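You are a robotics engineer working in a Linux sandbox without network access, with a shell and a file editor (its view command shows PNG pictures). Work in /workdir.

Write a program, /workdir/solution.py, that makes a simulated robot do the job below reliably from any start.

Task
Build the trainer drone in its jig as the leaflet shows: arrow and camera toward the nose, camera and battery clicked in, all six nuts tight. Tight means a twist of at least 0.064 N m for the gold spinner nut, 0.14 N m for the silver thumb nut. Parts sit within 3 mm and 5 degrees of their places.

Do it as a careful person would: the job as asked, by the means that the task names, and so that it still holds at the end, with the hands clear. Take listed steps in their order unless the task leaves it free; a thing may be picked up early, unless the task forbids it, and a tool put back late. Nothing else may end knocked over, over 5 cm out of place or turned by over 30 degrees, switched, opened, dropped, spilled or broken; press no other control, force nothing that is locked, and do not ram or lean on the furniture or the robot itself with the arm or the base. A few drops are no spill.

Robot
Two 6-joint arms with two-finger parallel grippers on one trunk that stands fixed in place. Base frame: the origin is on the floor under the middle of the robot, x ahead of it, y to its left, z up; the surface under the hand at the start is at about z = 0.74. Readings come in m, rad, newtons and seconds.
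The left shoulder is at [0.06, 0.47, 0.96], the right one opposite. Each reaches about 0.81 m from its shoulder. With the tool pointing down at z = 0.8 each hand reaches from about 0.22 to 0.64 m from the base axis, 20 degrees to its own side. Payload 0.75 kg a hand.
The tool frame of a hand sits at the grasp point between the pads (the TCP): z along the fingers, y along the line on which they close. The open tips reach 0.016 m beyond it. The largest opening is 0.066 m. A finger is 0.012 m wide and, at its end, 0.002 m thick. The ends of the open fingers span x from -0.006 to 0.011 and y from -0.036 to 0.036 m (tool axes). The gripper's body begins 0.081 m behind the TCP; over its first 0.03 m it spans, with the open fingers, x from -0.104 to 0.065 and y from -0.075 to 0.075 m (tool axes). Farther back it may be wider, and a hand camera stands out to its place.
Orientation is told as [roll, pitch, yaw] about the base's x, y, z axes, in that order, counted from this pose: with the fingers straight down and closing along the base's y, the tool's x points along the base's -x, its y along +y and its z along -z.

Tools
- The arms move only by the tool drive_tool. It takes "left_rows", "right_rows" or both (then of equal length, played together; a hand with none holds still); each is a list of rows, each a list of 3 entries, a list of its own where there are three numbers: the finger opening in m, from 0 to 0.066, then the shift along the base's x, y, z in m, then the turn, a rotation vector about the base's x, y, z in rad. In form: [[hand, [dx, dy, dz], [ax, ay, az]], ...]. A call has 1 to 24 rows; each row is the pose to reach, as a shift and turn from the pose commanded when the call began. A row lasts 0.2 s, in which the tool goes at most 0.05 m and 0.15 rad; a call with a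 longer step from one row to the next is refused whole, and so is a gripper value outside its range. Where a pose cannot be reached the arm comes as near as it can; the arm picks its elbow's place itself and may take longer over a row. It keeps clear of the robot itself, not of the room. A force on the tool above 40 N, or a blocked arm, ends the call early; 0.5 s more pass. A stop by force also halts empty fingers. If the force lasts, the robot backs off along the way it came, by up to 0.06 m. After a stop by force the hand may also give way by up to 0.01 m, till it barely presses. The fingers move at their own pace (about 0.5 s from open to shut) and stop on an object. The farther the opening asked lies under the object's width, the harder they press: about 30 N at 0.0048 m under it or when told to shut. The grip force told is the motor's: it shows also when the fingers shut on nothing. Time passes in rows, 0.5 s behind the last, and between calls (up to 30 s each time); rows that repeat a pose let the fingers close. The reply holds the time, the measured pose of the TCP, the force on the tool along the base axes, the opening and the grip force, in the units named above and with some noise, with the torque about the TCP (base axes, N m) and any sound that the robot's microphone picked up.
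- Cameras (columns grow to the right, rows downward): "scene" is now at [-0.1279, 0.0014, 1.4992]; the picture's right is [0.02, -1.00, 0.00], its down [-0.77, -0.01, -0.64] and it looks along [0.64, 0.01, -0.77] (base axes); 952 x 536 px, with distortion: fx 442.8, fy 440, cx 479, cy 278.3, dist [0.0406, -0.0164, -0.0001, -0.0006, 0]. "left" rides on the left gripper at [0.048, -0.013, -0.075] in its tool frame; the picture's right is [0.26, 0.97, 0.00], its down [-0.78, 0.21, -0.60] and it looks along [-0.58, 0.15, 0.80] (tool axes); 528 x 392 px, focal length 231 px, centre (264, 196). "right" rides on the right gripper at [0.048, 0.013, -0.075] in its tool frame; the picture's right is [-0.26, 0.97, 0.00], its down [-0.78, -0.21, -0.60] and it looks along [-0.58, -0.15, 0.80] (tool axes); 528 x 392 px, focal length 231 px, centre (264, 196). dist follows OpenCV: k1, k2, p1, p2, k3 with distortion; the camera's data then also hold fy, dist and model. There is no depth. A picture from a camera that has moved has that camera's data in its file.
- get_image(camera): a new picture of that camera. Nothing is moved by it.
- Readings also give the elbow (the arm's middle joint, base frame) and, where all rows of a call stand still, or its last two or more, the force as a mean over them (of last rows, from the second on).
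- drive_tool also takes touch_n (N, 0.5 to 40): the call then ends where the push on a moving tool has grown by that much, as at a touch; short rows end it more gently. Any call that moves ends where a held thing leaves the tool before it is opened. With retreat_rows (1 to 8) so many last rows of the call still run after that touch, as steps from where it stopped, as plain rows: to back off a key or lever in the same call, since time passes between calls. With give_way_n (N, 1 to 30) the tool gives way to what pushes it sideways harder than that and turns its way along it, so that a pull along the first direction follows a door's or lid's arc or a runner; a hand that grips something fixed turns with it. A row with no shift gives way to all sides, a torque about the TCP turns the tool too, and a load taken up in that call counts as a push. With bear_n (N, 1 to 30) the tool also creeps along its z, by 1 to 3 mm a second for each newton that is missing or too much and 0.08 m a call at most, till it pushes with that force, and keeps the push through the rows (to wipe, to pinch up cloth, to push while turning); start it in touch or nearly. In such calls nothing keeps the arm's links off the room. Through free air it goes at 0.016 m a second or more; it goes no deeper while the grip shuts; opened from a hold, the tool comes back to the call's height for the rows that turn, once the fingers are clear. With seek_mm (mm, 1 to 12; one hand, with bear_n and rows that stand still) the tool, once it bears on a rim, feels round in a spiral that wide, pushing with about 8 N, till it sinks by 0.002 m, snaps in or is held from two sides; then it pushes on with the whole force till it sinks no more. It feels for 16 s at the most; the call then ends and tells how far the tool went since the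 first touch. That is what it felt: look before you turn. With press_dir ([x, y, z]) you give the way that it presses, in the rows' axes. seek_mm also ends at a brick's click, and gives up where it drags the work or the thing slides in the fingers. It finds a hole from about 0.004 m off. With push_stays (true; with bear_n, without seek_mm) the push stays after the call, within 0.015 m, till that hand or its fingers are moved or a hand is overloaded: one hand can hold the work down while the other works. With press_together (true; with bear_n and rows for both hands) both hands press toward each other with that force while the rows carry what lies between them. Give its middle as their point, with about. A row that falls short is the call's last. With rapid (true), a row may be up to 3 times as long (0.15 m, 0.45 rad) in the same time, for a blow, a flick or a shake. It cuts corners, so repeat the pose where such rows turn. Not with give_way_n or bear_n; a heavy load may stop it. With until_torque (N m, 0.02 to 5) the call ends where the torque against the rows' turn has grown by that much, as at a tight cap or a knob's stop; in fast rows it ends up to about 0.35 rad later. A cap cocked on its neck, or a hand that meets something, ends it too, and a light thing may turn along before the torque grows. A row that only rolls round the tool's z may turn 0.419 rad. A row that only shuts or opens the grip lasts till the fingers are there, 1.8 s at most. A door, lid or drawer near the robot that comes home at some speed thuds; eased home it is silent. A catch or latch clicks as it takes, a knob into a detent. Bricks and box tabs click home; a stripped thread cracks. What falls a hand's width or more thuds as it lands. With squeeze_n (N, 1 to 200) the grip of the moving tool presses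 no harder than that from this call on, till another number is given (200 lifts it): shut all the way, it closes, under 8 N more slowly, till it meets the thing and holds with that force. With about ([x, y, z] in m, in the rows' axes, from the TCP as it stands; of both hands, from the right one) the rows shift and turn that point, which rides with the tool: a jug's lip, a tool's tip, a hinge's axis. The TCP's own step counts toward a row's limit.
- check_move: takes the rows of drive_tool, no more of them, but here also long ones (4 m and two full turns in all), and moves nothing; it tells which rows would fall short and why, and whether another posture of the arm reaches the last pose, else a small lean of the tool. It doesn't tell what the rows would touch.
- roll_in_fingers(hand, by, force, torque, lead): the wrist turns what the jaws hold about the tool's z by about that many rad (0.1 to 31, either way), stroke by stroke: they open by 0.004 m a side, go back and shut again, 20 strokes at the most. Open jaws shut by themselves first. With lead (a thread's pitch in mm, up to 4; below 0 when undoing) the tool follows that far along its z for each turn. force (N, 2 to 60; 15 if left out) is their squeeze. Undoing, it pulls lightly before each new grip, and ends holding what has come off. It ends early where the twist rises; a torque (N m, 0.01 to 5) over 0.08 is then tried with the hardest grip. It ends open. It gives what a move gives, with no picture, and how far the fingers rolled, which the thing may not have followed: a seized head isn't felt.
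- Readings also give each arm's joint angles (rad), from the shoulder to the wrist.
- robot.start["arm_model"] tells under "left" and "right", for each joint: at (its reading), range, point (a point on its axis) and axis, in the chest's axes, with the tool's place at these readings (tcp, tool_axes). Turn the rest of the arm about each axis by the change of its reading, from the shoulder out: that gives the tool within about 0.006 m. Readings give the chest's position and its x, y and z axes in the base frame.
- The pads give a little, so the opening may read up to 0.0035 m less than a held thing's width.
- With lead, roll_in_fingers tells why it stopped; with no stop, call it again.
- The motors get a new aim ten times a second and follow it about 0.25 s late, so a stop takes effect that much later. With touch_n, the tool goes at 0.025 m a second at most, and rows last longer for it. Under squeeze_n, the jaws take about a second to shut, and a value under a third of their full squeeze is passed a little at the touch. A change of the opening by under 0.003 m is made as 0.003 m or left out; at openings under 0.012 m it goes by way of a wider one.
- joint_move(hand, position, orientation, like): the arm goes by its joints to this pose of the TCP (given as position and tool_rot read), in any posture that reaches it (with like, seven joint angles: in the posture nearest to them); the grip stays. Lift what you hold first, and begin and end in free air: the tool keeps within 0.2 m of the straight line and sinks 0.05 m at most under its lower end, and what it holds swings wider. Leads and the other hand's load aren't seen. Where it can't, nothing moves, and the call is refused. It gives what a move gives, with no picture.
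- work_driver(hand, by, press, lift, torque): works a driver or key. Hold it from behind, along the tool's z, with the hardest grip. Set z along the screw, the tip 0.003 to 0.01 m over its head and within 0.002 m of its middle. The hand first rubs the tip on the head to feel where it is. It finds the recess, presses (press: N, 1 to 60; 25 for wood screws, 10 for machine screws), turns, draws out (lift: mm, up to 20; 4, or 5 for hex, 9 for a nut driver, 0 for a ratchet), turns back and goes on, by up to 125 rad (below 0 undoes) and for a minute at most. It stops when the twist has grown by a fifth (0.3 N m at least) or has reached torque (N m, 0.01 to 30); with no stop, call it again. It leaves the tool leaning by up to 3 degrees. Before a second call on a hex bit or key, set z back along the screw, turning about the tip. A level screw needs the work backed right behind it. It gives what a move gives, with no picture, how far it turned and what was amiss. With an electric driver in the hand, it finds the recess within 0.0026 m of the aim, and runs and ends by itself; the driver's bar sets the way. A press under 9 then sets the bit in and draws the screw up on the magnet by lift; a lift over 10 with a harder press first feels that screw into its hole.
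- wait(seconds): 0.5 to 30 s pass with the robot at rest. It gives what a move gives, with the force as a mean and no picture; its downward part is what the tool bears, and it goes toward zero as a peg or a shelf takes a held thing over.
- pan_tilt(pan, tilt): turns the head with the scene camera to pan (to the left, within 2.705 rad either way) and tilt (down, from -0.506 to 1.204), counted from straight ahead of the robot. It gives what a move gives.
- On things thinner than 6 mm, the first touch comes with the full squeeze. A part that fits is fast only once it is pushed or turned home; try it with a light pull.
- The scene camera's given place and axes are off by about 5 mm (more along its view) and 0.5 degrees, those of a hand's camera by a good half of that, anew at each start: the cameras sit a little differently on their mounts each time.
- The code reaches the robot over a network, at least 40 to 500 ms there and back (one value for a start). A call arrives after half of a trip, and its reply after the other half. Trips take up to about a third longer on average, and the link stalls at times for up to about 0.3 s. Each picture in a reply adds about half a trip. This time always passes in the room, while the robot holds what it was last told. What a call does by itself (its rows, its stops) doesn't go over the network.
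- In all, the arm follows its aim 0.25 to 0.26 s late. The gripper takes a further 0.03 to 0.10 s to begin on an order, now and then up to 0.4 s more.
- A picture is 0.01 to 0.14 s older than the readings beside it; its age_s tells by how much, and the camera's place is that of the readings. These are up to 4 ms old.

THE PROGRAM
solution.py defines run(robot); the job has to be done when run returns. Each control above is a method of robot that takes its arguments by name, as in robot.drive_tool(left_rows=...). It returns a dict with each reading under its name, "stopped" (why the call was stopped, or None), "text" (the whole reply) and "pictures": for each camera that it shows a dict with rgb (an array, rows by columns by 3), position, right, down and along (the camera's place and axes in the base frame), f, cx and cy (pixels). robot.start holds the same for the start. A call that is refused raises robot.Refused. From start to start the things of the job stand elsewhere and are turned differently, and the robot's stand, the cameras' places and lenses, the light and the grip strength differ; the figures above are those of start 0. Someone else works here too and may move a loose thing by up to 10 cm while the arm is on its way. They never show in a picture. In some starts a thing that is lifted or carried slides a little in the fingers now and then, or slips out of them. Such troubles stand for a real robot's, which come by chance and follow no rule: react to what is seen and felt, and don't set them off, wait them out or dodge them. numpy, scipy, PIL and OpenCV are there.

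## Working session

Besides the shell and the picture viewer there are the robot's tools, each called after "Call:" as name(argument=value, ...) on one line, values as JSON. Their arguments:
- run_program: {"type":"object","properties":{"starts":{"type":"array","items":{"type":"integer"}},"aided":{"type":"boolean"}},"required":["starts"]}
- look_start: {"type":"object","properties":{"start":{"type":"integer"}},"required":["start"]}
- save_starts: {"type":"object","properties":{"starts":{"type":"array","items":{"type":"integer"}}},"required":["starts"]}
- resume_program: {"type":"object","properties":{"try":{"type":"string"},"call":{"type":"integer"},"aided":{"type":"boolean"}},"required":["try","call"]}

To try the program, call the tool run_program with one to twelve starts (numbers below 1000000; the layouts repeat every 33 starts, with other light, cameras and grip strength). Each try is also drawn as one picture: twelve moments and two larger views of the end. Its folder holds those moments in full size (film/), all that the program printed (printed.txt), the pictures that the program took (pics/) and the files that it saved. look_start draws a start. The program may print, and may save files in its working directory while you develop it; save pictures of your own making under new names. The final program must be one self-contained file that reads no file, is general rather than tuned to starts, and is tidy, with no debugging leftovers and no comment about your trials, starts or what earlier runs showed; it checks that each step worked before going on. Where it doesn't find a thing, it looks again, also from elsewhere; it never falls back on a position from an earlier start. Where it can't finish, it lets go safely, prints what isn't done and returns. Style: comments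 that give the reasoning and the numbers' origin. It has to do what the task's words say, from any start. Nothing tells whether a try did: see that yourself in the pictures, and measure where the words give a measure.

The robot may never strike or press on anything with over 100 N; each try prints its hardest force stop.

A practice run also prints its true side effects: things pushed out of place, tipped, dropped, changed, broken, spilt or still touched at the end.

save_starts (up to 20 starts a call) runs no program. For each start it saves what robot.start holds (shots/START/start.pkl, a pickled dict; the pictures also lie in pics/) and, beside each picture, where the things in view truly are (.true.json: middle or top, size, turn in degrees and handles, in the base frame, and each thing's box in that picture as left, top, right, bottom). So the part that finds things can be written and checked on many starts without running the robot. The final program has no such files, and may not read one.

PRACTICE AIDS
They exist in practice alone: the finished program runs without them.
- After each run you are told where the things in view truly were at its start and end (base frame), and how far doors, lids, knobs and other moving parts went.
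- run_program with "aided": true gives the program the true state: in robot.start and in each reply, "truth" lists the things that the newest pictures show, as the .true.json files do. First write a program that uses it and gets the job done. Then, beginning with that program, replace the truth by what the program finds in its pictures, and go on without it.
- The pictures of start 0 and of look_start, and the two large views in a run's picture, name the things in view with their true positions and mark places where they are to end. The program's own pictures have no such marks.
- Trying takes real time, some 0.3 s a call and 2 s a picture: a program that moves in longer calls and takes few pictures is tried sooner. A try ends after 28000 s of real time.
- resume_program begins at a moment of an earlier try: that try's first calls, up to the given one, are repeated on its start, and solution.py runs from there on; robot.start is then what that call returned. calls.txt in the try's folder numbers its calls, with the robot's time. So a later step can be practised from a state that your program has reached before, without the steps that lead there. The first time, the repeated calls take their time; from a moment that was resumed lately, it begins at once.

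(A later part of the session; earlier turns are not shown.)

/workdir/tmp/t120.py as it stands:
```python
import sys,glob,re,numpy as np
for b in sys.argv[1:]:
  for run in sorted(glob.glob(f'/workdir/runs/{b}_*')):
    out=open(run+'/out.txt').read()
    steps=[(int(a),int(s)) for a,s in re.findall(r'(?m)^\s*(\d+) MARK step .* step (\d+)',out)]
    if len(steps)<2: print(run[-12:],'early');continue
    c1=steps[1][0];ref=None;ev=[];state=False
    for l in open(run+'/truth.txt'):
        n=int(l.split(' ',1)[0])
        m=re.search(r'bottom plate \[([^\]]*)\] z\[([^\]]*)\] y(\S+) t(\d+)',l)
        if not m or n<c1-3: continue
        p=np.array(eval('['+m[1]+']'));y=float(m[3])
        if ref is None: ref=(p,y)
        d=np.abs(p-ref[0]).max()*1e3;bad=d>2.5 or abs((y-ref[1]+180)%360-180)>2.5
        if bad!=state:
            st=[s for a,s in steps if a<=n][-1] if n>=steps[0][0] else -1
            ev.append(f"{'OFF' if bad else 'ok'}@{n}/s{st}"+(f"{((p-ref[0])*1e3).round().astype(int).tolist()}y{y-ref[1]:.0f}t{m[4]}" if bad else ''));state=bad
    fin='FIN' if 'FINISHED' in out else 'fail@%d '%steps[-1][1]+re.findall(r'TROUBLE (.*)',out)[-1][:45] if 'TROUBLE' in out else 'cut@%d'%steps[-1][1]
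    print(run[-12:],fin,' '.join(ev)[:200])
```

```bash
cd /workdir; cat > tmp/t129.py <<'EOF'
import re,glob,numpy as np
N=[]
for f in sorted(glob.glob('/workdir/runs/054_start1*/out.txt')):
    run=f.split('/')[-2][-3:];s='';intrial=False
    for l in open(f):
        m=re.match(r' *(\d+) AUDIT \[(.*?)\] (\S+) free \[(.*?)\] (\S+) off (\S+) (.*)',l)
        if m:
            hit=float(m[6])>3.5 and float(m[5])>max(float(m[3])+.05,.25)
            if intrial: s+=f" A{m[6][:-1]}({m[3][1:]}/{m[5][1:]}){'!' if hit else ''}"
            else:
                N.append((float(m[3]),float(m[5]),float(m[6])))
                if hit or float(m[6])>3: s+=f" [normal@{m[1]} off{m[6]} {m[3]}/{m[5]}{'!' if hit else ''}]"
        m=re.match(r' *(\d+) SHOVED (\S+) (\S+) (\S+) (.*)',l)
        if m: intrial=True;t=re.findall(r'[-\d.]+',m[5]);s+=f"\n   @{m[1]} shove {np.hypot(float(m[2]),float(m[3])):.0f} y{float(t[3])+90:.0f} t{t[4]}:"
        m=re.match(r' *(\d+) SEATED (.*)',l)
        if m: intrial=False;t=re.findall(r'[-\d.]+',m[2]);s+=f" => y{float(t[3])+90:.0f} t{t[4]}"
        if 'shove failed' in l: s+=' shovefail'
        if intrial and 'TROUBLE' in l: s+=' T:'+l.split('TROUBLE the')[-1][:22].strip()
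    print(run,s)
N=np.array(N);print(len(N),np.percentile(N[:,0],[0,5,50]),np.percentile(N[:,1]-N[:,0],[50,95,100]),np.percentile(N[:,2],[50,95,99]))
EOF
python tmp/t129.py; python tmp/t120.py 054 | cut -c1-150
```

```text
157 
   @649 shove 5 y2 t3: A6.0(.38/.50)! A1.8(.44/.44) => y0 t0
   @701 shove 12 y0 t0: A2.3(.43/.44) => y0 t0 shovefail => y0 t0 [normal@1145 off3.57 0.41/0.41]
   @2353 shove 5 y0 t0: A0.2(.45/.46) => y0 t0 shovefail => y0 t0
   @2397 shove 28 y3 t0: A29.5(.15/.46)! T:left hand was stopped A0.1(.46/.46) A0.2(.45/.45) => y0 t0
158 
   @695 shove 5 y-3 t2: A7.9(.29/.51)! A0.0(.58/.59) => y0 t0
   @742 shove 12 y0 t0: A0.6(.56/.56) => y0 t0
   @767 shove 28 y-3 t2: A8.0(.28/.51)! T:fingers do not get ro A7.9(.29/.52)! A0.1(.56/.58) A0.9(.50/.52) => y0 t0
   @2261 shove 5 y0 t0: A0.1(.44/.45) => y0 t0
   @2284 shove 12 y2 t3: A13.3(.22/.49)! A0.4(.46/.47) => y0 t0 shovefail => y0 t0
159 
   @638 shove 5 y0 t0: A0.4(.51/.51) => y0 t0
   @661 shove 12 y-4 t2: A10.8(.28/.43)! A0.3(.49/.50) => y0 t0
   @705 shove 28 y0 t0: A0.3(.49/.51) => y0 t0
   @2591 shove 5 y0 t0: A0.5(.43/.44) => y0 t0
   @2613 shove 12 y0 t0: A0.6(.42/.43) => y0 t0
   @2635 shove 28 y9 t0: A37.1(.13/.43)! A0.2(.42/.42) => y0 t0
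160 
   @2482 shove 5 y0 t0: A0.4(.40/.40) => y0 t0 shovefail => y0 t0 shovefail => y0 t0
161 
   @778 shove 5 y0 t0: A0.2(.52/.53) => y0 t0
   @801 shove 12 y-2 t3: A4.2(.43/.50)! A0.2(.55/.55) => y0 t0
   @847 shove 28 y-6 t1: A14.7(.19/.50)! A0.1(.52/.52) => y0 t0
   @2611 shove 5 y0 t0: A0.2(.44/.44) => y0 t0
   @2634 shove 12 y0 t0: A0.2(.43/.44) => y0 t0
   @2656 shove 28 y-3 t2: A7.6(.26/.41)! A0.1(.43/.44) => y0 t0
162 
163 
164 
   @666 shove 5 y-1 t2: A3.4(.44/.54) => y-1 t2
   @689 shove 12 y2 t2: A9.2(.28/.53)! A1.2(.54/.55) => y0 t0 shovefail [normal@739 off16.09 0.24/0.55!] => y0 t0
   @2516 shove 5 y0 t0: A0.2(.48/.47) => y0 t0 shovefail => y0 t0
   @2557 shove 28 y10 t3: A36.8(.19/.49)! T:right hand was stoppe
165 
   @2125 shove 5 y1 t2: A6.1(.38/.44)! A0.2(.48/.48) => y0 t0
   @2172 shove 12 y0 t0: A0.2(.49/.48) => y0 t0
   @2196 shove 28 y-5 t0: A32.5(.20/.49)! A8.0(.28/.47)! A0.3(.49/.49) => y0 t0
166 
   @1989 shove 5 y-2 t2: A8.8(.23/.39)! A0.4(.38/.39) => y0 t0
   @2034 shove 12 y0 t0: A1.0(.37/.37) => y0 t0
   @2058 shove 28 y17 t0: A50.0(.09/.43)! T:left hand was stopped A49.2(.09/.45)! A0.8(.37/.38) A0.4(.40/.39) => y0 t0
167 
   @2112 shove 5 y-1 t2: A9.3(.31/.51)! A0.3(.50/.51) => y0 t0 shovefail => y0 t0
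   @2179 shove 28 y8 t3: A29.0(.22/.54)! A23.9(.24/.48)! A25.1(.25/.50)! T:right hand was stoppe A24.9(.23/.39)! T:right hand was stoppe A22.8(.21/.35)! T:right hand was stoppe A23.0(.22/.38)! A19.7(.22/.34)! A13.6(.21/.28)! A16.3(.22/.29)! T:frame does not go bac A14.2(.22/.29)! A11.9(.22/.29)! A11.5(.22/.29)! A15.3(.21/.29)! T:frame does not go bac A15.7(.22/.28)! A16.5(.21/.28)! A13.9(.21/.28)! A18.4(.20/.22) A107.3(.20/.22) => y24 t3
168  shovefail => y0 t0 shovefail => y0 t0 shovefail => y0 t0
292 [0.24 0.41 0.56] [0.   0.02 0.31] [0.235  1.2445 2.6208]
054_start157 FIN OFF@646/s9[-1, 3, 5]y2t4 ok@673/s9 OFF@2350/s19[-1, 2, 6]y2t1 ok@2352/s19 OFF@2393/s19[0, 2, 9]y0t1 ok@2421/s19
054_start158 FIN OFF@691/s9[-1, -1, 3]y0t2 ok@717/s9 OFF@718/s9[0, 0, 4]y0t3 ok@722/s9 OFF@763/s9[-1, -1, 3]y0t2 ok@814/s9 OFF@2280/s19[-2, 1, 8]y0t1 
054_start159 FIN OFF@164/s1[2, -1, 5]y0t4 ok@165/s1 OFF@635/s9[-1, 1, 3]y0t2 ok@636/s9 OFF@658/s9[-2, -4, 6]y-4t4 ok@681/s9 OFF@701/s9[-1, 0, 3]y0t2 o
054_start160 FIN OFF@2523/s19[-1, 1, 5]y1t1 ok@2524/s19
054_start161 FIN OFF@774/s9[-1, -1, 3]y0t2 ok@777/s9 OFF@798/s9[-4, -4, 11]y-1t8 ok@821/s9 OFF@843/s9[-1, -1, 3]y0t2 ok@868/s9 OFF@2607/s19[-1, -1, 4]
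054_start162 fail@10 no hand gets at the thumb nut  
054_start163 fail@18 the right hand was stopped: stopped in row 5  
054_start164 FIN OFF@662/s9[-1, -1, 5]y0t2 ok@712/s9 OFF@731/s9[-1, 0, 4]y0t1 ok@752/s9 OFF@754/s9[-1, -1, 4]y0t2 ok@755/s9 OFF@2513/s19[-1, -2, 4]y-2
054_start165 FIN OFF@2121/s19[-1, -1, 6]y0t1 ok@2148/s19 OFF@2192/s19[-1, -2, 5]y0t1 ok@2239/s19 OFF@2241/s19[1, 0, 4]y0t0 ok@2242/s19
054_start166 FIN OFF@1986/s19[0, -2, 9]y-1t0 ok@2009/s19 OFF@2054/s19[13, 23, 7]y16t1 ok@2101/s19
054_start167 FIN OFF@2108/s19[-1, 0, 8]y0t1 ok@2134/s19 OFF@2153/s19[0, 0, 3]y0t1 ok@2157/s19 OFF@2175/s19[-2, 0, 5]y0t1
054_start168 FIN 
```

```bash
cd /workdir; grep -h "shove failed" runs/054*/out.txt | cut -c1-80 | sed 's/^ *[0-9]* //' | sort | uniq -c; grep -n "move\|TROUBLE\|inspect\|search\|poke\|sighted \[(\|STOP\|SOUND\|closed\|set down" runs/054_start162/out.txt | awk -F: '{$1="";print}' | awk '$1>=600' | cut -c1-190 | head -70
```

```text
      1 shove failed the left hand was stopped: stopped in row 4 (left hand): the f
      6 shove failed the left hand was stopped: stopped in row 5 (left hand): the f
      1 shove failed the left hand was stopped: stopped in row 7 (left hand): the f
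      1 shove failed the right hand was stopped: stopped in row 12 (right hand): th
      1 shove failed the right hand was stopped: stopped in row 6 (right hand): the
      1 shove failed the right hand was stopped: stopped in row 7 (right hand): the
  657 inspect thumb nut [-0.0 0.5 -0.5 | 0.4 0.1 0.4] 0.73 foot -0.52 tilt 0.03 at [0.327 0.252 0.746]
  657 move thumb nut left 0.29 True [453.9 55.9 810.2 | 0.1 -0.2 -149.9] hold [0. 0. 8.] lean 11.99
  664 closed 17.80 of 19.60 [0.7 -0.9 -0.3 | 0.0 0.3 0.0]
  667 STOP drive_tool stopped in row 10 (left hand)  the held thing left the tool; the commanded pose is now the measured one
  667 SOUND heard  thud
  667 TROUBLE the left hand was stopped  stopped in row 10 (left hand)  the held thing left the tool; the commanded pose is now the measured one 
  668 SOUND heard  thud
  680 move white propeller left 3.45 False [330.0 -140.0 740.0 | 0.0 0.0 165.0] hold [0. 0. 5.] lean 27.39
  684 inspect white propeller [-0.2 0.0 0.1 | -0.5 2.0 0.1] 0.79 foot 19.98 tilt 0.62 at [0.438 0.297 0.764]
  691 closed 10.40 of 12.60 [-1.4 -0.0 -0.8 | -0.2 -0.4 0.0]
  696 TROUBLE the white propeller cannot be brought there as it is held 
  702 set down [-1.3 -1.7 2.5 | -0.4 0.5 0.1]
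  780 inspect thumb nut [24.7 -0.4 -3.3 | 6.2 1.6 4.0] 0.61 foot -2.12 tilt 15.44 at [ 0.633 -0.018  0.746]
  780 sighted [(array([ 0.633, -0.018,  0.748]), False)]
  780 search thumb nut 1 -> 0 [(array([ 0.633, -0.018,  0.748]), np.float64(0.61))]
  784 inspect thumb nut [-2.5 -0.5 8.0 | 52.8 -104.2 -75.9] 0.27 foot -0.06 tilt 0.00 at [ 0.625 -0.015  0.75 ]
  784 TROUBLE the thumb nut is not where it should be 
  807 inspect thumb nut [20.1 -2.0 -4.6 | -1.6 9.8 -6.0] 0.60 foot 1.49 tilt 14.25 at [ 0.625 -0.018  0.749]
  807 sighted [(array([ 0.625, -0.018,  0.749]), False)]
  807 search thumb nut 1 -> 0 [(array([ 0.625, -0.018,  0.749]), np.float64(0.6))]
  811 inspect thumb nut [-18.5 0.3 1.0 | 4.4 -7.9 0.2] 0.73 foot 7.72 tilt 6.76 at [ 0.606 -0.017  0.755]
  811 TROUBLE no hand gets at the thumb nut 
  828 inspect thumb nut [2.2 -8.5 1.9 | 38.3 -114.3 -105.7] 0.52 foot 0.05 tilt 0.00 at [ 0.604 -0.02   0.75 ]
  828 TROUBLE the thumb nut is not where it should be 
  850 inspect thumb nut [-1.0 -9.1 6.4 | 3.8 26.9 2.6] 0.17 foot 0.09 tilt 0.00 at [ 0.619 -0.027  0.75 ]
  850 sighted [(array([ 0.625, -0.031,  0.759]), True)]
  922 inspect thumb nut [2.9 -6.1 -1.9 | 5.2 4.7 -1.0] 0.59 foot 0.25 tilt 12.30 at [ 0.612 -0.019  0.748]
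  922 sighted [(array([ 0.609, -0.013,  0.751]), True)]
  926 inspect thumb nut [14.1 -4.3 5.5 | 5.5 -0.8 -0.8] 0.33 foot 19.27 tilt 8.18 at [ 0.588 -0.018  0.767]
  926 sighted [(array([ 0.575, -0.012,  0.761]), True)]
  930 inspect thumb nut [6.7 -10.7 0.2 | -2.4 -0.6 -2.2] 0.59 foot 0.76 tilt 3.33 at [ 0.596 -0.016  0.748]
  930 sighted [(array([ 0.589, -0.005,  0.747]), True)]
  934 inspect thumb nut [1.0 16.6 3.2 | -0.9 -8.3 -0.3] 0.75 foot 10.29 tilt 10.26 at [ 0.607 -0.017  0.758]
  934 sighted [(array([ 0.607, -0.034,  0.756]), True)]
  938 inspect thumb nut [-14.6 2.6 -1.9 | -1.1 11.6 -3.6] 0.36 foot -3.13 tilt 11.68 at [ 0.608 -0.048  0.744]
  938 sighted [(array([ 0.622, -0.051,  0.747]), True)]
 1010 inspect thumb nut [1.4 -2.1 22.5 | -6.8 67.8 19.1] 0.69 foot 6.19 tilt 17.30 at [0.56  0.012 0.756]
 1010 sighted [(array([0.579, 0.007, 0.753]), True)]
 1014 inspect thumb nut [-15.5 0.1 -4.2 | 1.1 -1.0 -93.7] 0.37 foot 0.02 tilt 0.00 at [0.567 0.027 0.747]
 1014 sighted [(array([0.582, 0.027, 0.75 ]), True)]
 1086 inspect thumb nut [6.8 7.6 8.1 | 89.1 3.2 7.2] 0.22 foot -1.00 tilt 0.00 at [0.606 0.104 0.749]
 1086 sighted [(array([0.598, 0.103, 0.747]), True)]
 1086 move blue propeller left 2.46 False [330.0 -130.0 740.0 | 0.0 0.0 60.0] hold [0. 0. 5.] lean 27.81
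 1090 inspect blue propeller [0.2 0.0 -0.5 | -0.2 0.7 -0.1] 0.73 foot 19.75 tilt 0.37 at [0.57  0.297 0.763]
 1098 closed 10.70 of 12.60 [0.2 -0.7 -0.4 | -0.0 0.2 -0.1]
 1106 set down [-1.3 -1.9 0.4 | -0.2 0.2 0.2]
 1115 move blue propeller left 4.32 False [310.0 -20.0 740.0 | -0.0 -0.0 -165.0] hold [0. 0. 5.] lean 20.01
 1119 inspect blue propeller [-0.0 0.3 0.0 | -0.1 0.6 -0.1] 0.72 foot 19.70 tilt 0.45 at [0.569 0.433 0.763]
 1126 closed 10.70 of 12.60 [0.2 0.7 4.4 | 0.1 -0.2 -0.0]
 1132 set down [1.9 0.4 -0.5 | 0.2 0.1 -0.0]
 1140 search thumb nut 1 -> 1 []
 1140 TROUBLE the thumb nut is nowhere to be seen 
 1283 inspect thumb nut [-2.5 10.6 4.5 | 3.7 -3.4 -2.6] 0.66 foot 11.35 tilt 6.09 at [ 0.609 -0.013  0.758]
 1283 sighted [(array([ 0.609, -0.013,  0.758]), False)]
 1283 search thumb nut 1 -> 0 [(array([ 0.609, -0.013,  0.758]), np.float64(0.66))]
 1287 inspect thumb nut [-8.7 -8.1 -1.3 | 43.8 -98.8 -89.8] 0.61 foot 0.04 tilt 0.00 at [ 0.595 -0.015  0.75 ]
 1287 TROUBLE the thumb nut is not where it should be 
 1309 inspect thumb nut [11.7 15.5 8.4 | -2.2 -112.6 -4.2] 0.59 foot 24.50 tilt 2.23 at [ 0.607 -0.021  0.774]
 1309 sighted [(array([ 0.613, -0.019,  0.758]), True)]
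 1381 inspect thumb nut [-2.4 16.6 7.2 | 4.6 0.4 -3.1] 0.70 foot 11.56 tilt 5.16 at [ 0.606 -0.02   0.759]
 1381 sighted [(array([ 0.609, -0.036,  0.751]), True)]
 1385 inspect thumb nut [14.3 -1.0 1.3 | 71.0 -72.7 -69.8] 0.41 foot -0.12 tilt 0.00 at [ 0.585 -0.018  0.75 ]
 1385 sighted [(array([ 0.577, -0.017,  0.755]), True)]
 1457 inspect thumb nut [-4.9 -3.8 0.4 | -1.5 1.4 3.2] 0.69 foot 11.05 tilt 2.30 at [0.591 0.145 0.758]
 1457 sighted [(array([0.596, 0.149, 0.758]), True)]
 1464 inspect thumb nut [-8.6 13.1 5.3 | 0.9 0.5 -1.0] 0.40 foot 5.17 tilt 1.26 at [ 0.585 -0.021  0.752]
 1464 sighted [(array([ 0.593, -0.035,  0.747]), True)]
 1471 inspect thumb nut [24.2 4.6 4.2 | 1.7 -58.2 -0.7] 0.56 foot 4.63 tilt 0.61 at [0.574 0.115 0.754]
 1471 sighted [(array([0.559, 0.103, 0.75 ]), True)]
 1538 search thumb nut 1 -> 1 []
```

View /workdir/runs/054_start162/film.png

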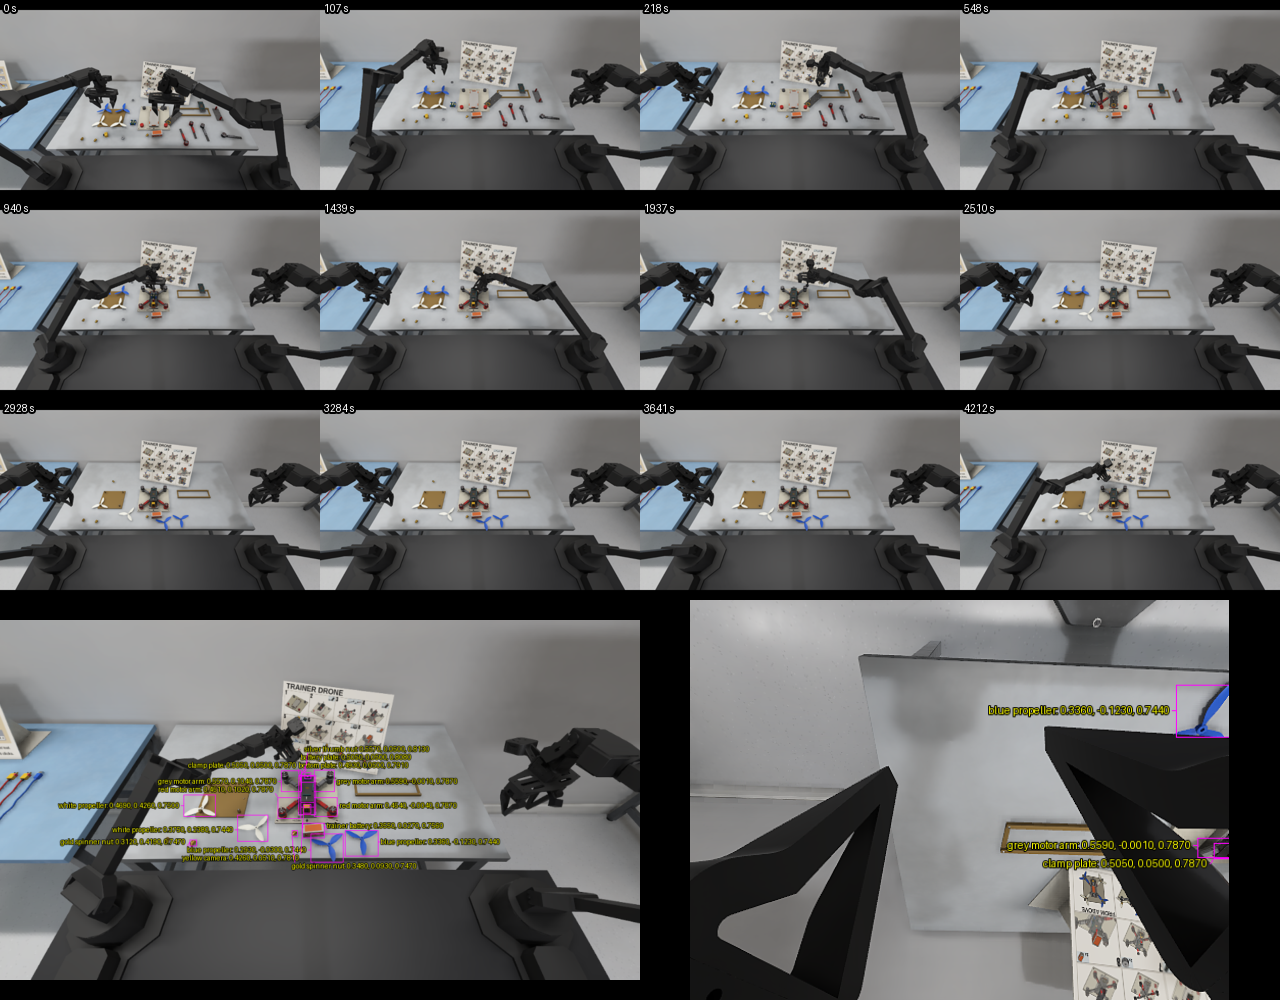

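```bash
cd /workdir; ls; wc dev/*.py; cat make.py; cat dev/head.txt
```

```text
dev
make.py
pics
runs
shots
solution.py
start0
tmp
    56    552   3194 dev/arm.py
   239   1751  12987 dev/bench.py
   357   2186  19155 dev/build.py
   122    824   6016 dev/calib.py
    62    225   4277 dev/dbg.py
    53    229   3126 dev/dlog.py
    45    141   2539 dev/ex.py
   113    804   6461 dev/find.py
   278   2047  16000 dev/fitter.py
    91    704   5196 dev/frame.py
    81    234   1594 dev/geo.py
   233   1342  10600 dev/hand.py
    28     71   1478 dev/kin.py
    62    387   2375 dev/paints.py
   238   2088  13353 dev/parts.py
   382   3031  20762 dev/plan.py
    79    195   5972 dev/pm.py
   239   1747  13051 dev/screw.py
    94    637   4779 dev/shape.py
   190   1297   9887 dev/view.py
   333   2337  18878 dev/work.py
    60    170   3979 dev/x1.py
    42    115   2299 dev/x10.py
    14     37    612 dev/x11.py
    32     96   1341 dev/x12.py
    27     80   1317 dev/x13.py
    26     60   1593 dev/x2.py
    33     98   1830 dev/x3.py
    48    149   2763 dev/x4.py
   100    222   6577 dev/x5.py
    41     80   2112 dev/x6.py
    81    235   6172 dev/x7.py
    27     94   1793 dev/x8.py
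    45     84   2344 dev/x9.py
  3951  24349 216412 total
"""joins dev modules into one file: python make.py OUT [debug]"""
import sys,re
order='geo paints shape view parts arm find hand calib bench plan work fitter screw frame build'.split()
titles=dict(geo=None,paints='Colours',shape='Shapes',view='Pictures, and fitting shapes to them',parts='The kit',arm='The arms',find='Spotting parts',
 hand='Steering a hand',calib='Calibration',bench='Taking stock of the bench',plan='Choosing grips and carries',work='Carrying',fitter='Fitting',screw='Screwing',frame='Keeping the frame in the jig',build='The job')
debug=len(sys.argv)>2
out=[open('/workdir/dev/head.txt').read().rstrip('\n')]
for m in order:
    s=open(f'/workdir/dev/{m}.py').read()
    if '#--\n' in s: s=s.split('#--\n',1)[1]
    lines=[l for l in s.split('\n') if debug or not l.endswith('#D')]
    s='\n'.join(lines).strip('\n')
    if m=='geo': out[0]+='\n'+s;continue
    out.append(f'# {"-"*4} {titles[m]} '.ljust(118,'-')+('\n\n\n' if re.match('def |class ',s) else '\n\n')+s)
open(sys.argv[1],'w').write('\n\n\n'.join(out)+'\n')
"""Builds the trainer drone in its jig, in the order of its leaflet.

The arms' readings are off by several millimetres, so each arm first calibrates itself on the jig. Parts are found by
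fitting models of them to the edges in the pictures. Every part is measured before it is gripped, in the fingers, and
again in its seat; a step that fails its check is cleared up and tried anew.
"""
```

```bash
cd /workdir; cat dev/build.py; cat dev/frame.py
```

```text
from frame import *
#--


class Builder(Keeper):
    """Goes through the leaflet's steps."""

    def part_of(self, step):
        return next((part for part in self.built if part.step == step), None)

    def open_seats(self):
        return [seat for step, seat in enumerate(seats_in(self.jig)) if not self.part_of(step)]

    def plan(self, part, seat):
        move = next_move(self.hands, part, alike(part.kind, seat), self.room(part), self.jig, self.penalty.get(part.kind, 0.0))
        return self.plan_aside(part) if np.isinf(move.cost) and part.kind in THIN else move

    def plan_aside(self, part, keep_off=()):
        """The best carry of a part to a spot that stays free, and from where it can go on to its seat."""
        kind, room, penalty = part.kind, self.room(part), self.penalty.get(part.kind, 0.0)
        seat = next(seat for other, seat in self.open_seats() if other is kind)
        to_come = [(DISC if other in PROPS else other.shape, T) for other, T in self.open_seats()]
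        later = Room(self.bodies(part) + to_come + list(keep_off))
        move = by_relay(self.hands, part, alike(kind, shifted(seat, THREAD.get(kind, 0) * UP)), room, later, self.jig, penalty)
        if np.isinf(move.cost) and kind in THIN and tilt_of(part.T) > 0.8:
            return by_toppling(self.hands, part, room, later, self.jig, penalty)
        return move

    def effort(self, part, room):
        """The cost of the best grip by which a part can be picked up at all."""
        return min(cheapest(part.kind, ease(hand, part.kind, part.T), [(room, part.T)])[0] for hand in self.hands)

    def shut_in_by(self, kind, seat):
        """A loose part that would be hard to pick up once a seat is filled, or that lies too close to the jig for any grip."""
        body = (DISC if kind in PROPS else kind.shape), seat
        spare = [part for part in self.loose if part.kind is not kind and norm(part.middle - apply(seat, kind.shape.middle)) < 0.2]
        for part in spare:
            now, then = (self.effort(part, Room(self.bodies(part) + more)) for more in ([], [body]))
            if then > max(now + 0.8, 3.0) or np.isinf(now) and not part.nudged and np.isinf(self.effort(part, self.room(*self.loose))):
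                return part
        return None

    def in_way_of(self, part):
        """The loose part without which another could be picked up most easily."""
        near = [other for other in self.loose if other is not part and norm(other.middle - part.middle) < 0.1 + other.kind.shape.radius]
        near = [other for other in near if np.isfinite(self.effort(part, self.room(*self.loose)) + self.effort(other, self.room(other)))]
        return min(near, key=lambda other: min(self.effort(part, self.room(part, other)), 50) + norm(other.middle - part.middle), default=None)

    def next_carry(self, kind, seat):
        """The part to be carried next for a step, and a function that plans that carry."""
        part = self.shut_in_by(kind, seat)
        if part:
            return part, lambda: self.plan_aside(part)
        parts = sorted((part for part in self.loose if part.kind is kind), key=lambda part: norm(part.middle - seat[:3, 3]))
        # A part that is on its way already, or that was put wrongly, is taken first.
        wanted = self.last_carried if self.last_carried in parts else parts[0]
        if not wanted.inspected or np.isfinite(self.effort(wanted, self.room(wanted))) or not self.in_way_of(wanted):
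            return wanted, lambda: self.plan(wanted, seat)
        part = self.in_way_of(wanted)
        return part, lambda: self.plan_aside(part, [(DISC, pose(None, wanted.middle + 0.04 * UP))])

    def poke(self, paths, room):
        """Takes the shut fingertips along the easiest of some paths, each a cost and points. Returns whether one was free."""
        options = [(np.inf, None, None)]
        for (cost, points), hand, lean, turn in itertools.product(paths, self.hands, np.arange(0, 1.2, 0.08), (0, 0.3, -0.3)):
            R = tool_turn(bearing(hand, points[0]) + turn, lean)
            tools = np.array([pose(R, point + tip_drop(lean) * UP - R @ PAD) for point in points])
            cost += strain(hand, tools).max() + lean + abs(turn)
            if cost < options[-1][0]:
                options.append(min(options[-1], (cost + crowding(room, tools, np.full(len(tools), -6 * MM)).max(), hand, tools),
                                   key=lambda option: option[0]))
        cost, hand, tools = options[-1]
        if hand:
            log('poke', hand.side, cost, apply(tools[0], PAD), apply(tools[-1], PAD))  #D
            hand.opening = 0.0
            self.travel(hand, shifted(tools[0], 0.025 * UP))
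            hand.go(tools[0], 0.04, free=False)
            hand.follow(hand.joints_for(tools), free=False)
            self.lift(hand)
        return bool(hand)

    def spin_clear(self, propeller, part):
        """Notes where a propeller's blades stand. If they keep the hands from a part below, a finger pushes them round."""
        bare = not any(nut.kind is SPINNER and norm((nut.T - propeller.T)[:2, 3]) < 0.02 for nut in self.built)
        for _ in range(3):
            propeller.T, propeller.spins = self.measure(self.nearest(propeller.middle), propeller)[0].T, False
            angles, bodies = np.radians(np.arange(-60, 60, 10)), self.bodies(part, propeller)
            efforts = np.array([min(9, self.effort(part, Room(bodies + [(propeller.kind.shape, propeller.T @ pose(rot_z(angle)))])))
                                for angle in angles])
            log('spin', efforts.round(1))  #D
            angle = angles[np.argmin(efforts + np.roll(efforts, 1) + np.roll(efforts, -1))]
            if efforts[angles == 0] < efforts.min() + 1 or not angle or not bare:
                return
            # The finger starts in a gap 45 mm from the shaft, where it touches a blade 0.3 rad from the blade's middle.
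            arc = np.linspace(-0.8 * np.sign(angle), angle - 0.3 * np.sign(angle), 20)
            paths = [(0, [apply(propeller.T @ pose(rot_z(blade + a)), (0.045, 0, -0.004)) for a in arc]) for blade in np.radians((0, 120, 240))]
            if not self.poke(paths, self.room(propeller)):
                return

    def nudge(self, part):
        """A finger pushes a part that no grip gets at by 3 cm, to where one does. Returns whether it could.

        What leans steeply on something is pushed in any case, as that lays it flat.
        """
        room, corners, part.nudged = self.room(part), apply(part.T, part.kind.shape.a), True
        steep, options = part.kind.levelled(part.T)[1] > 0.5, []
        for way in (rot_z(heading)[:, 0] for heading in np.radians(np.arange(0, 360, 15))):
            free = room.headroom(corners + np.multiply.outer((0.01, 0.02, 0.03), way)[:, None], 1)
            if steep:
                options.append((-free.sum(), way))
            elif free.min() > -MM:
                options.append((self.effort(Part(part.kind, shifted(part.T, 0.03 * way)), room), way))
        for effort, way in sorted(options, key=lambda option: option[0]):
            # The fingertips' middle is up to 6 mm from their edge, and starts 3 mm farther back.
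            start = -((part.middle - corners) @ way).max() - 9 * MM
            line = part.middle * (1, 1, 0) + np.outer(np.linspace(start, 0.02 if steep else start + 0.035, 14), way)
            paths = [(2 * share, line + (corners[:, 2].min() + share * np.ptp(corners[:, 2])) * UP) for share in (0.1, 0.4, 0.65, 0.85)]
            if np.isfinite(effort) and self.poke(paths, room):
                part.T = shifted(part.T, 0.03 * way)
                return True
        return False

    def look_on_stud(self, kind, place):
        """A nut that was lost from sight at its stud may still be on it."""
        for step, (other, seat) in enumerate(seats_in(self.jig)):
            if other is kind and kind in NUTS and not self.part_of(step) and norm((seat - place)[:2, 3]) < 0.015:
                nut = Part(kind, shifted(self.seat_on_host(kind, seat), 0.5 * THREAD[kind] * UP))
                with contextlib.suppress(Trouble):
                    self.view_nut(nut)
                    nut.step = step
                    self.built.append(nut)

    def search(self, kind):
        """Looks for a missing part round where it was last seen, and then all over the bench."""
        wanted, self.phantoms = self.missing(kind), []

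        def found():
            return self.missing(kind) < wanted

        def uncover(place, reach):
            """A nut can hide under a propeller that sits on its peg."""
            for propeller in sorted(self.loose, key=lambda part: norm(part.middle - place[:3, 3])):
                peg = propeller.T
                if (kind in NUTS and not found() and propeller.kind in PROPS and propeller.middle[2] > TABLE + 0.012
                        and norm((peg - place)[:2, 3]) < reach):
                    self.convey(propeller, lambda: self.plan_aside(propeller, [(DISC, peg)]))
                    self.look_round(kind, peg)

        if kind in self.last_seen:
            place = self.last_seen[kind]
            self.look_on_stud(kind, place)
            del self.last_seen[kind]
            if not found():
                self.look_round(kind, place)
            uncover(place, 0.16)
        self.survey(found, kind)
        uncover(self.jig, np.inf)
        log('search', kind.name, wanted, '->', self.missing(kind), [(p.middle.round(3), round(p.match, 2)) for p in self.loose if p.kind is kind])  #D
        if not found():
            raise Missing(f'the {kind.name} is nowhere to be seen')

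    def build_in(self, hand, part, step):
        part.step, part.spins = step, part.kind in PROPS
        self.built.append(part)
        if hand.doubt > 3 or clearance(hand, self.room(), [hand.q]) < 0.02:
            self.lift(hand)
        # A click is proof enough, and a nut is measured as it is run down.
        if part.kind not in (*NUTS, *CLICKING):
            self.check(hand, part)

    def convey(self, part, plan, step=None, looked=None):
        """Picks a part up by a plan, and fits it as a step or sets it down. looked: the hand that has just inspected it."""
        move = plan()
        if np.isinf(move.cost):
            for propeller in [other for other in self.built if other.spins and norm((other.middle - part.middle)[:2]) < 0.1]:
                self.spin_clear(propeller, part)
            move = plan()
        if np.isinf(move.cost):
            if self.nudge(part):
                return
            raise Trouble(f'no hand gets at the {part.kind.name}')
        log('move', part.kind.name, move.hand.side, move.cost, move.final, show(move.goal), 'hold', grips_of(part.kind).centre[move.grip] * 1e3, 'lean', math.degrees(math.acos(-(part.T @ grips_of(part.kind).T[move.grip])[2, 2])))  #D
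        if move.hand is not looked:
            self.inspect(move.hand, part)
        before = self.penalty.get(part.kind, 0.0)
        self.take(move.hand, part, move.grip)
        mark(self, 'held')  #D
        if move.final:
            self.build_in(move.hand, self.insert(move.hand, move.goal), step)
        elif move.topples:
            self.topple(move.hand, move.goal)
        else:
            self.set_down(move.hand, move.goal)
            self.last_carried = self.loose[-1]
        self.penalty[part.kind] = 0.0 if move.final else before

    def carry(self, step):
        """Makes one carry toward filling a step's seat."""
        kind, seat = seats_in(self.jig)[step]
        seat = shifted(self.seat_on_host(kind, seat), THREAD.get(kind, 0) * UP)
        for part in self.built:
            part.spins = part.kind in PROPS
        # Whatever was lost is looked for at once, as it may lie where something else is to go.
        for lost in list(self.last_seen):
            self.search(lost)
        if self.part_of(step):
            return
        if not any(part.kind is kind for part in self.loose):
            self.search(kind)
        part, plan = self.next_carry(kind, seat)
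        hand = plan().hand or self.nearest(part.middle)
        self.inspect(hand, part)
        home = min(alike(kind, seat), key=lambda T: gap(T, part.T)[1])
        home = shifted(home, np.clip((part.T - home)[2, 3], -THREAD.get(kind, 0), 0) * UP)
        if part.kind is kind and kind not in CLICKING and tilt_of(part.T) < 0.1 and norm(
                apply(part.T, kind.mates) - apply(home, kind.mates)).max() < (3 if kind.host else 6) * MM:
            # It slipped out of the fingers right over its seat, or it is a nut that was lost from sight on its stud.
            self.loose.remove(part)
            self.build_in(hand, Part(kind, home), step)
        else:
            self.convey(part, plan, step, hand)

    def fill(self, step):
        """Carries until a step's seat is filled, and returns the part in it."""
        for _ in range(8):
            if self.part_of(step):
                return self.part_of(step)
            self.carry(next(earlier for earlier in range(step + 1) if not self.part_of(earlier)))
        raise Trouble(f'the {seats_in(self.jig)[step][0].name} does not get to its place')

    def runner(self, step, firm):
        runner = Runner(self, self.fill(step), seats_in(self.jig)[step][1], firm)
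        runner.approach()
        return runner

    def height(self, step):
        return (self.fill(step).T - seats_in(self.jig)[step][1])[2, 3]

    def run_down(self, step, lowest):
        """Runs a nut down to a height above its seat, unless it is nearly down already."""
        if self.height(step) > NEARLY_DOWN:
            runner = self.runner(step, False)
            runner.run_down(lowest)
            self.lift(runner.hand)

    def tighten(self, step, times=1):
        """Tightens a nut, unless that was done so many times, and sees that it is down on its seat."""
        nut = self.fill(step)
        if nut.tightenings < times:
            runner = self.runner(step, True)
            runner.tighten()
            self.lift(runner.hand)
            self.view_nut(nut)
            log('TIGHT', self.height(step) * 1e3, truth('nut', nut.T))  #D
            # A nut that looks high is worked on for as long as that lowers it.
            if NEARLY_DOWN < self.height(step) < nut.stood - MM:
                nut.stood = self.height(step)
                raise Trouble(f'the {nut.kind.name} is not down on its seat')
            nut.T, nut.to_go, nut.tightenings = shifted(nut.T, -self.height(step) * UP), 0.0, times

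    def true_up(self, step):
        """Tightening may swivel a motor's arm on its pins. This draws it back by its nut, if need be.

        The motor is twice as far from the pins as the arm's middle, so a little more than 3 mm there is let pass in the end.
        """
        self.do(step)
        nut, seat = self.part_of(step), seats_in(self.jig)[step][1]
        while nut.draws < 3:
            self.view_nut(nut)
            nut.T = shifted(nut.T, -self.height(step) * UP)
            self.swivel(self.host(SPINNER, seat), nut.T[:3, 3])
            off = (nut.T - seat)[:3, 3] @ self.sway_of(nut)
            log('true up', off * 1e3, truth('nut', seat))  #D
            if abs(off) < (2.4 + 0.4 * nut.draws) * MM:
                return
            nut.draws += 1
            runner = self.runner(step, False)
            runner.draw(-off * runner.sway)
            self.lift(runner.hand)
            nut.T = seat

    def finish(self):
        self.seat_frame()
        # The hand's height is true to 2 mm, and the jig's tabs are 6 mm high.
        if self.press_frame() > 3.5 * MM:
            raise Trouble('the frame does not lie flat in the jig')

    def do(self, step):
        kind, seat = seats_in(self.jig)[step]
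        if kind in PROPS and not self.part_of(step):
            arm = self.host(kind, seat)
            arm.T = self.measure(self.nearest(seat[:3, 3]), arm)[0].T
        self.fill(step)
        if kind is SPINNER:
            self.run_down(step, 0.3 * MM)
            self.tighten(step)
        elif kind is THUMB_NUT and seats_in(self.jig)[step + 1][0] is THUMB_NUT:
            # One thumb nut alone would tip the plates like a see-saw, so the first waits just short of its seat.
            self.run_down(step, 0.9 * MM)
        elif kind is THUMB_NUT:
            self.run_down(step - 1, 0.9 * MM)
            # The light strokes cover little of a low thumb nut, so they end before it can stall.
            self.run_down(step, 1.8 * MM)
            for k, times in ((step, 1), (step - 1, 1), (step, 2)):
                self.tighten(k, times)

    def persist(self, action, *arguments):
        """Tries something until it works, clearing up after each mishap."""
        cares, patience = [], 24
        while patience > 0:
            try:
                for task in (self.recover, *cares, lambda: action(*arguments)):
                    task()
                return
            except Exception as trouble:
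                # Besides a Trouble this may be a call that the robot refuses, or a fit that has no picture to go by.
                log('TROUBLE', trouble, '' if isinstance(trouble, Trouble) else __import__('traceback').format_exc())  #D
                mark(self, 'trouble')  #D
                why, patience = trouble, patience - (6 if isinstance(trouble, Missing) else 1)
                # Any mishap may have moved the frame. If it was the care of the frame that failed, the work goes on.
                jolted = any(part.kind is TRAY for part in self.built) and any(
                    clearance(hand, Room([part.body for part in self.built]), [hand.q]) < 0 for hand in self.hands)
                cares = [] if task in cares or not self.part_of(0) else [self.seat_frame] + [self.press_frame] * jolted
        raise Trouble(why)

    def build(self, first=0):
        for step in range(first, len(seats_in(self.jig))):
            self.done = step  #D
            mark(self, 'step')  #D
            self.persist(self.do, step)
        for nut in [part for part in self.built if part.kind is SPINNER]:
            self.persist(self.true_up, nut.step)
        self.persist(self.finish)

    def withdraw(self):
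        """Sets down whatever is still held, and takes both hands clear of the bench."""
        self.persist(self.rest, self.hands)

    def undone(self):
        unfitted = [f'{KIT[kind] - fitted} {kind.name} not fitted' for kind in KIT
                    for fitted in [sum(part.kind is kind for part in self.built)] if fitted < KIT[kind]]
        return unfitted + [f'a {part.kind.name} not tight' for part in self.built if part.kind in NUTS and not part.tightenings]


def run(robot):
    builder = Builder(robot)
    try:
        builder.persist(builder.set_up)
        builder.persist(builder.survey, builder.has_all)
        builder.build()
        print('The drone is built.')
    except Trouble as trouble:
        print(f'Stopped because {trouble}. Not done:', ', '.join(builder.undone()) or 'the last check')
    try:
        builder.withdraw()
    except Trouble as trouble:
        print(f'The hands are not parked, because {trouble}.')
from screw import *
#--


class Keeper(Fitter):
    """Sees that the frame stays in the jig. It lies there loose, between tabs 6 mm high, and weighs only a few newtons."""

    @property
    def top(self):
        """The highest part by which the whole frame can be moved."""
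        return next(part for kind in (BATTERY, TRAY, CLAMP_PLATE, BOTTOM) for part in self.built if part.kind is kind)

    def frame_moved(self):
        """Compares the frame with the jig in two pictures. Returns how it has moved out of its pocket, or None."""
        top, frame = self.top, self.joined(part for part in self.built if part.kind.host and part.kind not in NUTS)
        middle, jig = apply(self.jig, 0.05 * UP), [(JIG.shape, self.jig)]
        shots = self.pictures_of(self.nearest(middle), middle, 0.22, JIG.shape, [(frame, self.jig)])

        def fits(starts, sd, reaches, most=300):
            return sorted((fit(shots, frame, T, jig, sd, reaches, most, pivot=DECK * MM * UP)[:2] for T in starts), key=lambda found: -found[1])

        seated = fits([self.jig], [0.7 * MM, 0.7 * MM, 0.3 * MM, 0.003, 0.003, 0.008], (4, 3, 2))[0]
        starts = [self.jig @ pose(rot_z(0.12 * k), (0.01 * i, 0.01 * j, 0.003)) for i, j, k in itertools.product((-1, 0, 1), repeat=3)]
        # If it is farther off than that, its top part shows where.
        starts += [T @ inv(top.T) @ self.jig for shot in shots for _, guess in Finder(shot).guesses(
            top.kind, UPRIGHT[0], middle[:2], 0.1, 4, top.T[2, 3] - TABLE + 0.004) for T in alike(top.kind, guess)]
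        sd = [0.008, 0.008, 0.003, 0.04, 0.04, 0.1]
        T, match = fits([T for T, _ in fits(starts, sd, (10, 5), 80)[:4]], sd, (5, 3, 2))[0]
        corners = np.array([(x, y, DECK) for x in (-88, 64) for y in (-28, 28)]) * MM
        off = norm(apply(T, corners) - apply(seated[0], corners)).max()
        log('AUDIT', show(inv(self.jig) @ seated[0]), seated[1], 'free', show(pose(None, -DECK * MM * UP) @ inv(self.jig) @ T @ pose(None, DECK * MM * UP)), match, 'off', off * 1e3, truth('bottom', self.jig, 0.2))  #D
        for shot in shots: note('audit', shot, [(frame, T)], jig)  #D
        if len(self.built) == 1 and max(match, seated[1]) < 0.35:
            self.lose(top)
        return T @ inv(self.jig) if off > 3.5 * MM and match > max(seated[1] + 0.05, 0.25) else None

    def hold_frame(self, move):
        """Takes hold of the frame's top part where it has moved to. Returns the hand, and the tool's pose in that part's seat."""
        top, seats = self.top, [part.T for part in self.built]
        kind, seat = top.kind, top.T
        try:
            for part in self.built:
                part.T = move @ part.T
            places, penalty = [(self.room(top), top.T)], self.penalty.get(kind, 0.0)
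            (_, grip), hand = min(((cheapest(kind, ease(hand, kind, top.T) + ease(hand, kind, seat) + penalty, places), hand)
                                   for hand in self.hands), key=lambda option: option[0][0])
            if grip is None:
                raise Trouble('no hand gets at the frame')
            top.T, top.match, _ = fit(self.overlook(hand, top.middle, 0.16), kind.shape, top.T, self.around(top), [3 * MM] * 3 + [0.03] * 3, (7, 4, 2))
            return hand, seat @ inv(self.grasp(hand, top, grip))
        finally:
            for part, T in zip(self.built, seats):
                part.T = T

    def put_back(self, move):
        """Raises the frame to the height of the tabs, brings it over its pocket, and rubs it round till it sinks in."""
        hand, home = self.hold_frame(move)
        over = shifted(home, 7 * MM * UP)
        hand.go(shifted(hand.T, max(0, (over - hand.T)[2, 3]) * UP), 0.02, free=False)
        hand.go(over, 0.02, free=False)
        hand.settle(over)
        rubs = [shifted(home, (radius * rot_z(1.3 * k)[0] - 2.5 * UP) * MM) for k, radius in enumerate((0, 0, 1, 2, 3, 3, 3, 3, 3, 2, 1, 0))]
        hand.follow(hand.joints_for(np.repeat(rubs, 2, 0)), free=False)
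        log('put back', show(pose(None, (hand.T - home)[:3, 3])))  #D
        self.let_go(hand)
        self.lift(hand)

    def seat_frame(self):
        for _ in range(4):
            move = self.frame_moved()
            if move is None:
                return
            self.put_back(move)
        raise Trouble('the frame does not go back into the jig')

    def press_frame(self):
        """Presses the frame off a tab's bevel with the shut fingers. Returns by how much its top then stands too high."""
        top = self.top
        point = apply(top.T, (0, 0, top.kind.shape.high[2] if top.kind is BATTERY else PLATE * MM))
        hand = self.nearest(point)
        hand.opening = 0.0
        tools = np.array([pose(R, point + 8 * MM * UP - R @ PAD) for lean in np.arange(0, 1, 0.1) for R in [tool_turn(bearing(hand, point), lean)]])
        tool = tools[np.argmin(strain(hand, tools) + tools[:, 2, 2])]
        self.travel(hand, shifted(tool, 0.02 * UP))
        hand.go(tool, 0.04, free=False)
        hand.bear(12)
        high = hand_at([hand.T], 0.0)[0, :, 2].min() - point[2]
        log('frame raised', high * 1e3)  #D
        hand.bear(1)
        self.lift(hand)
        return high
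```

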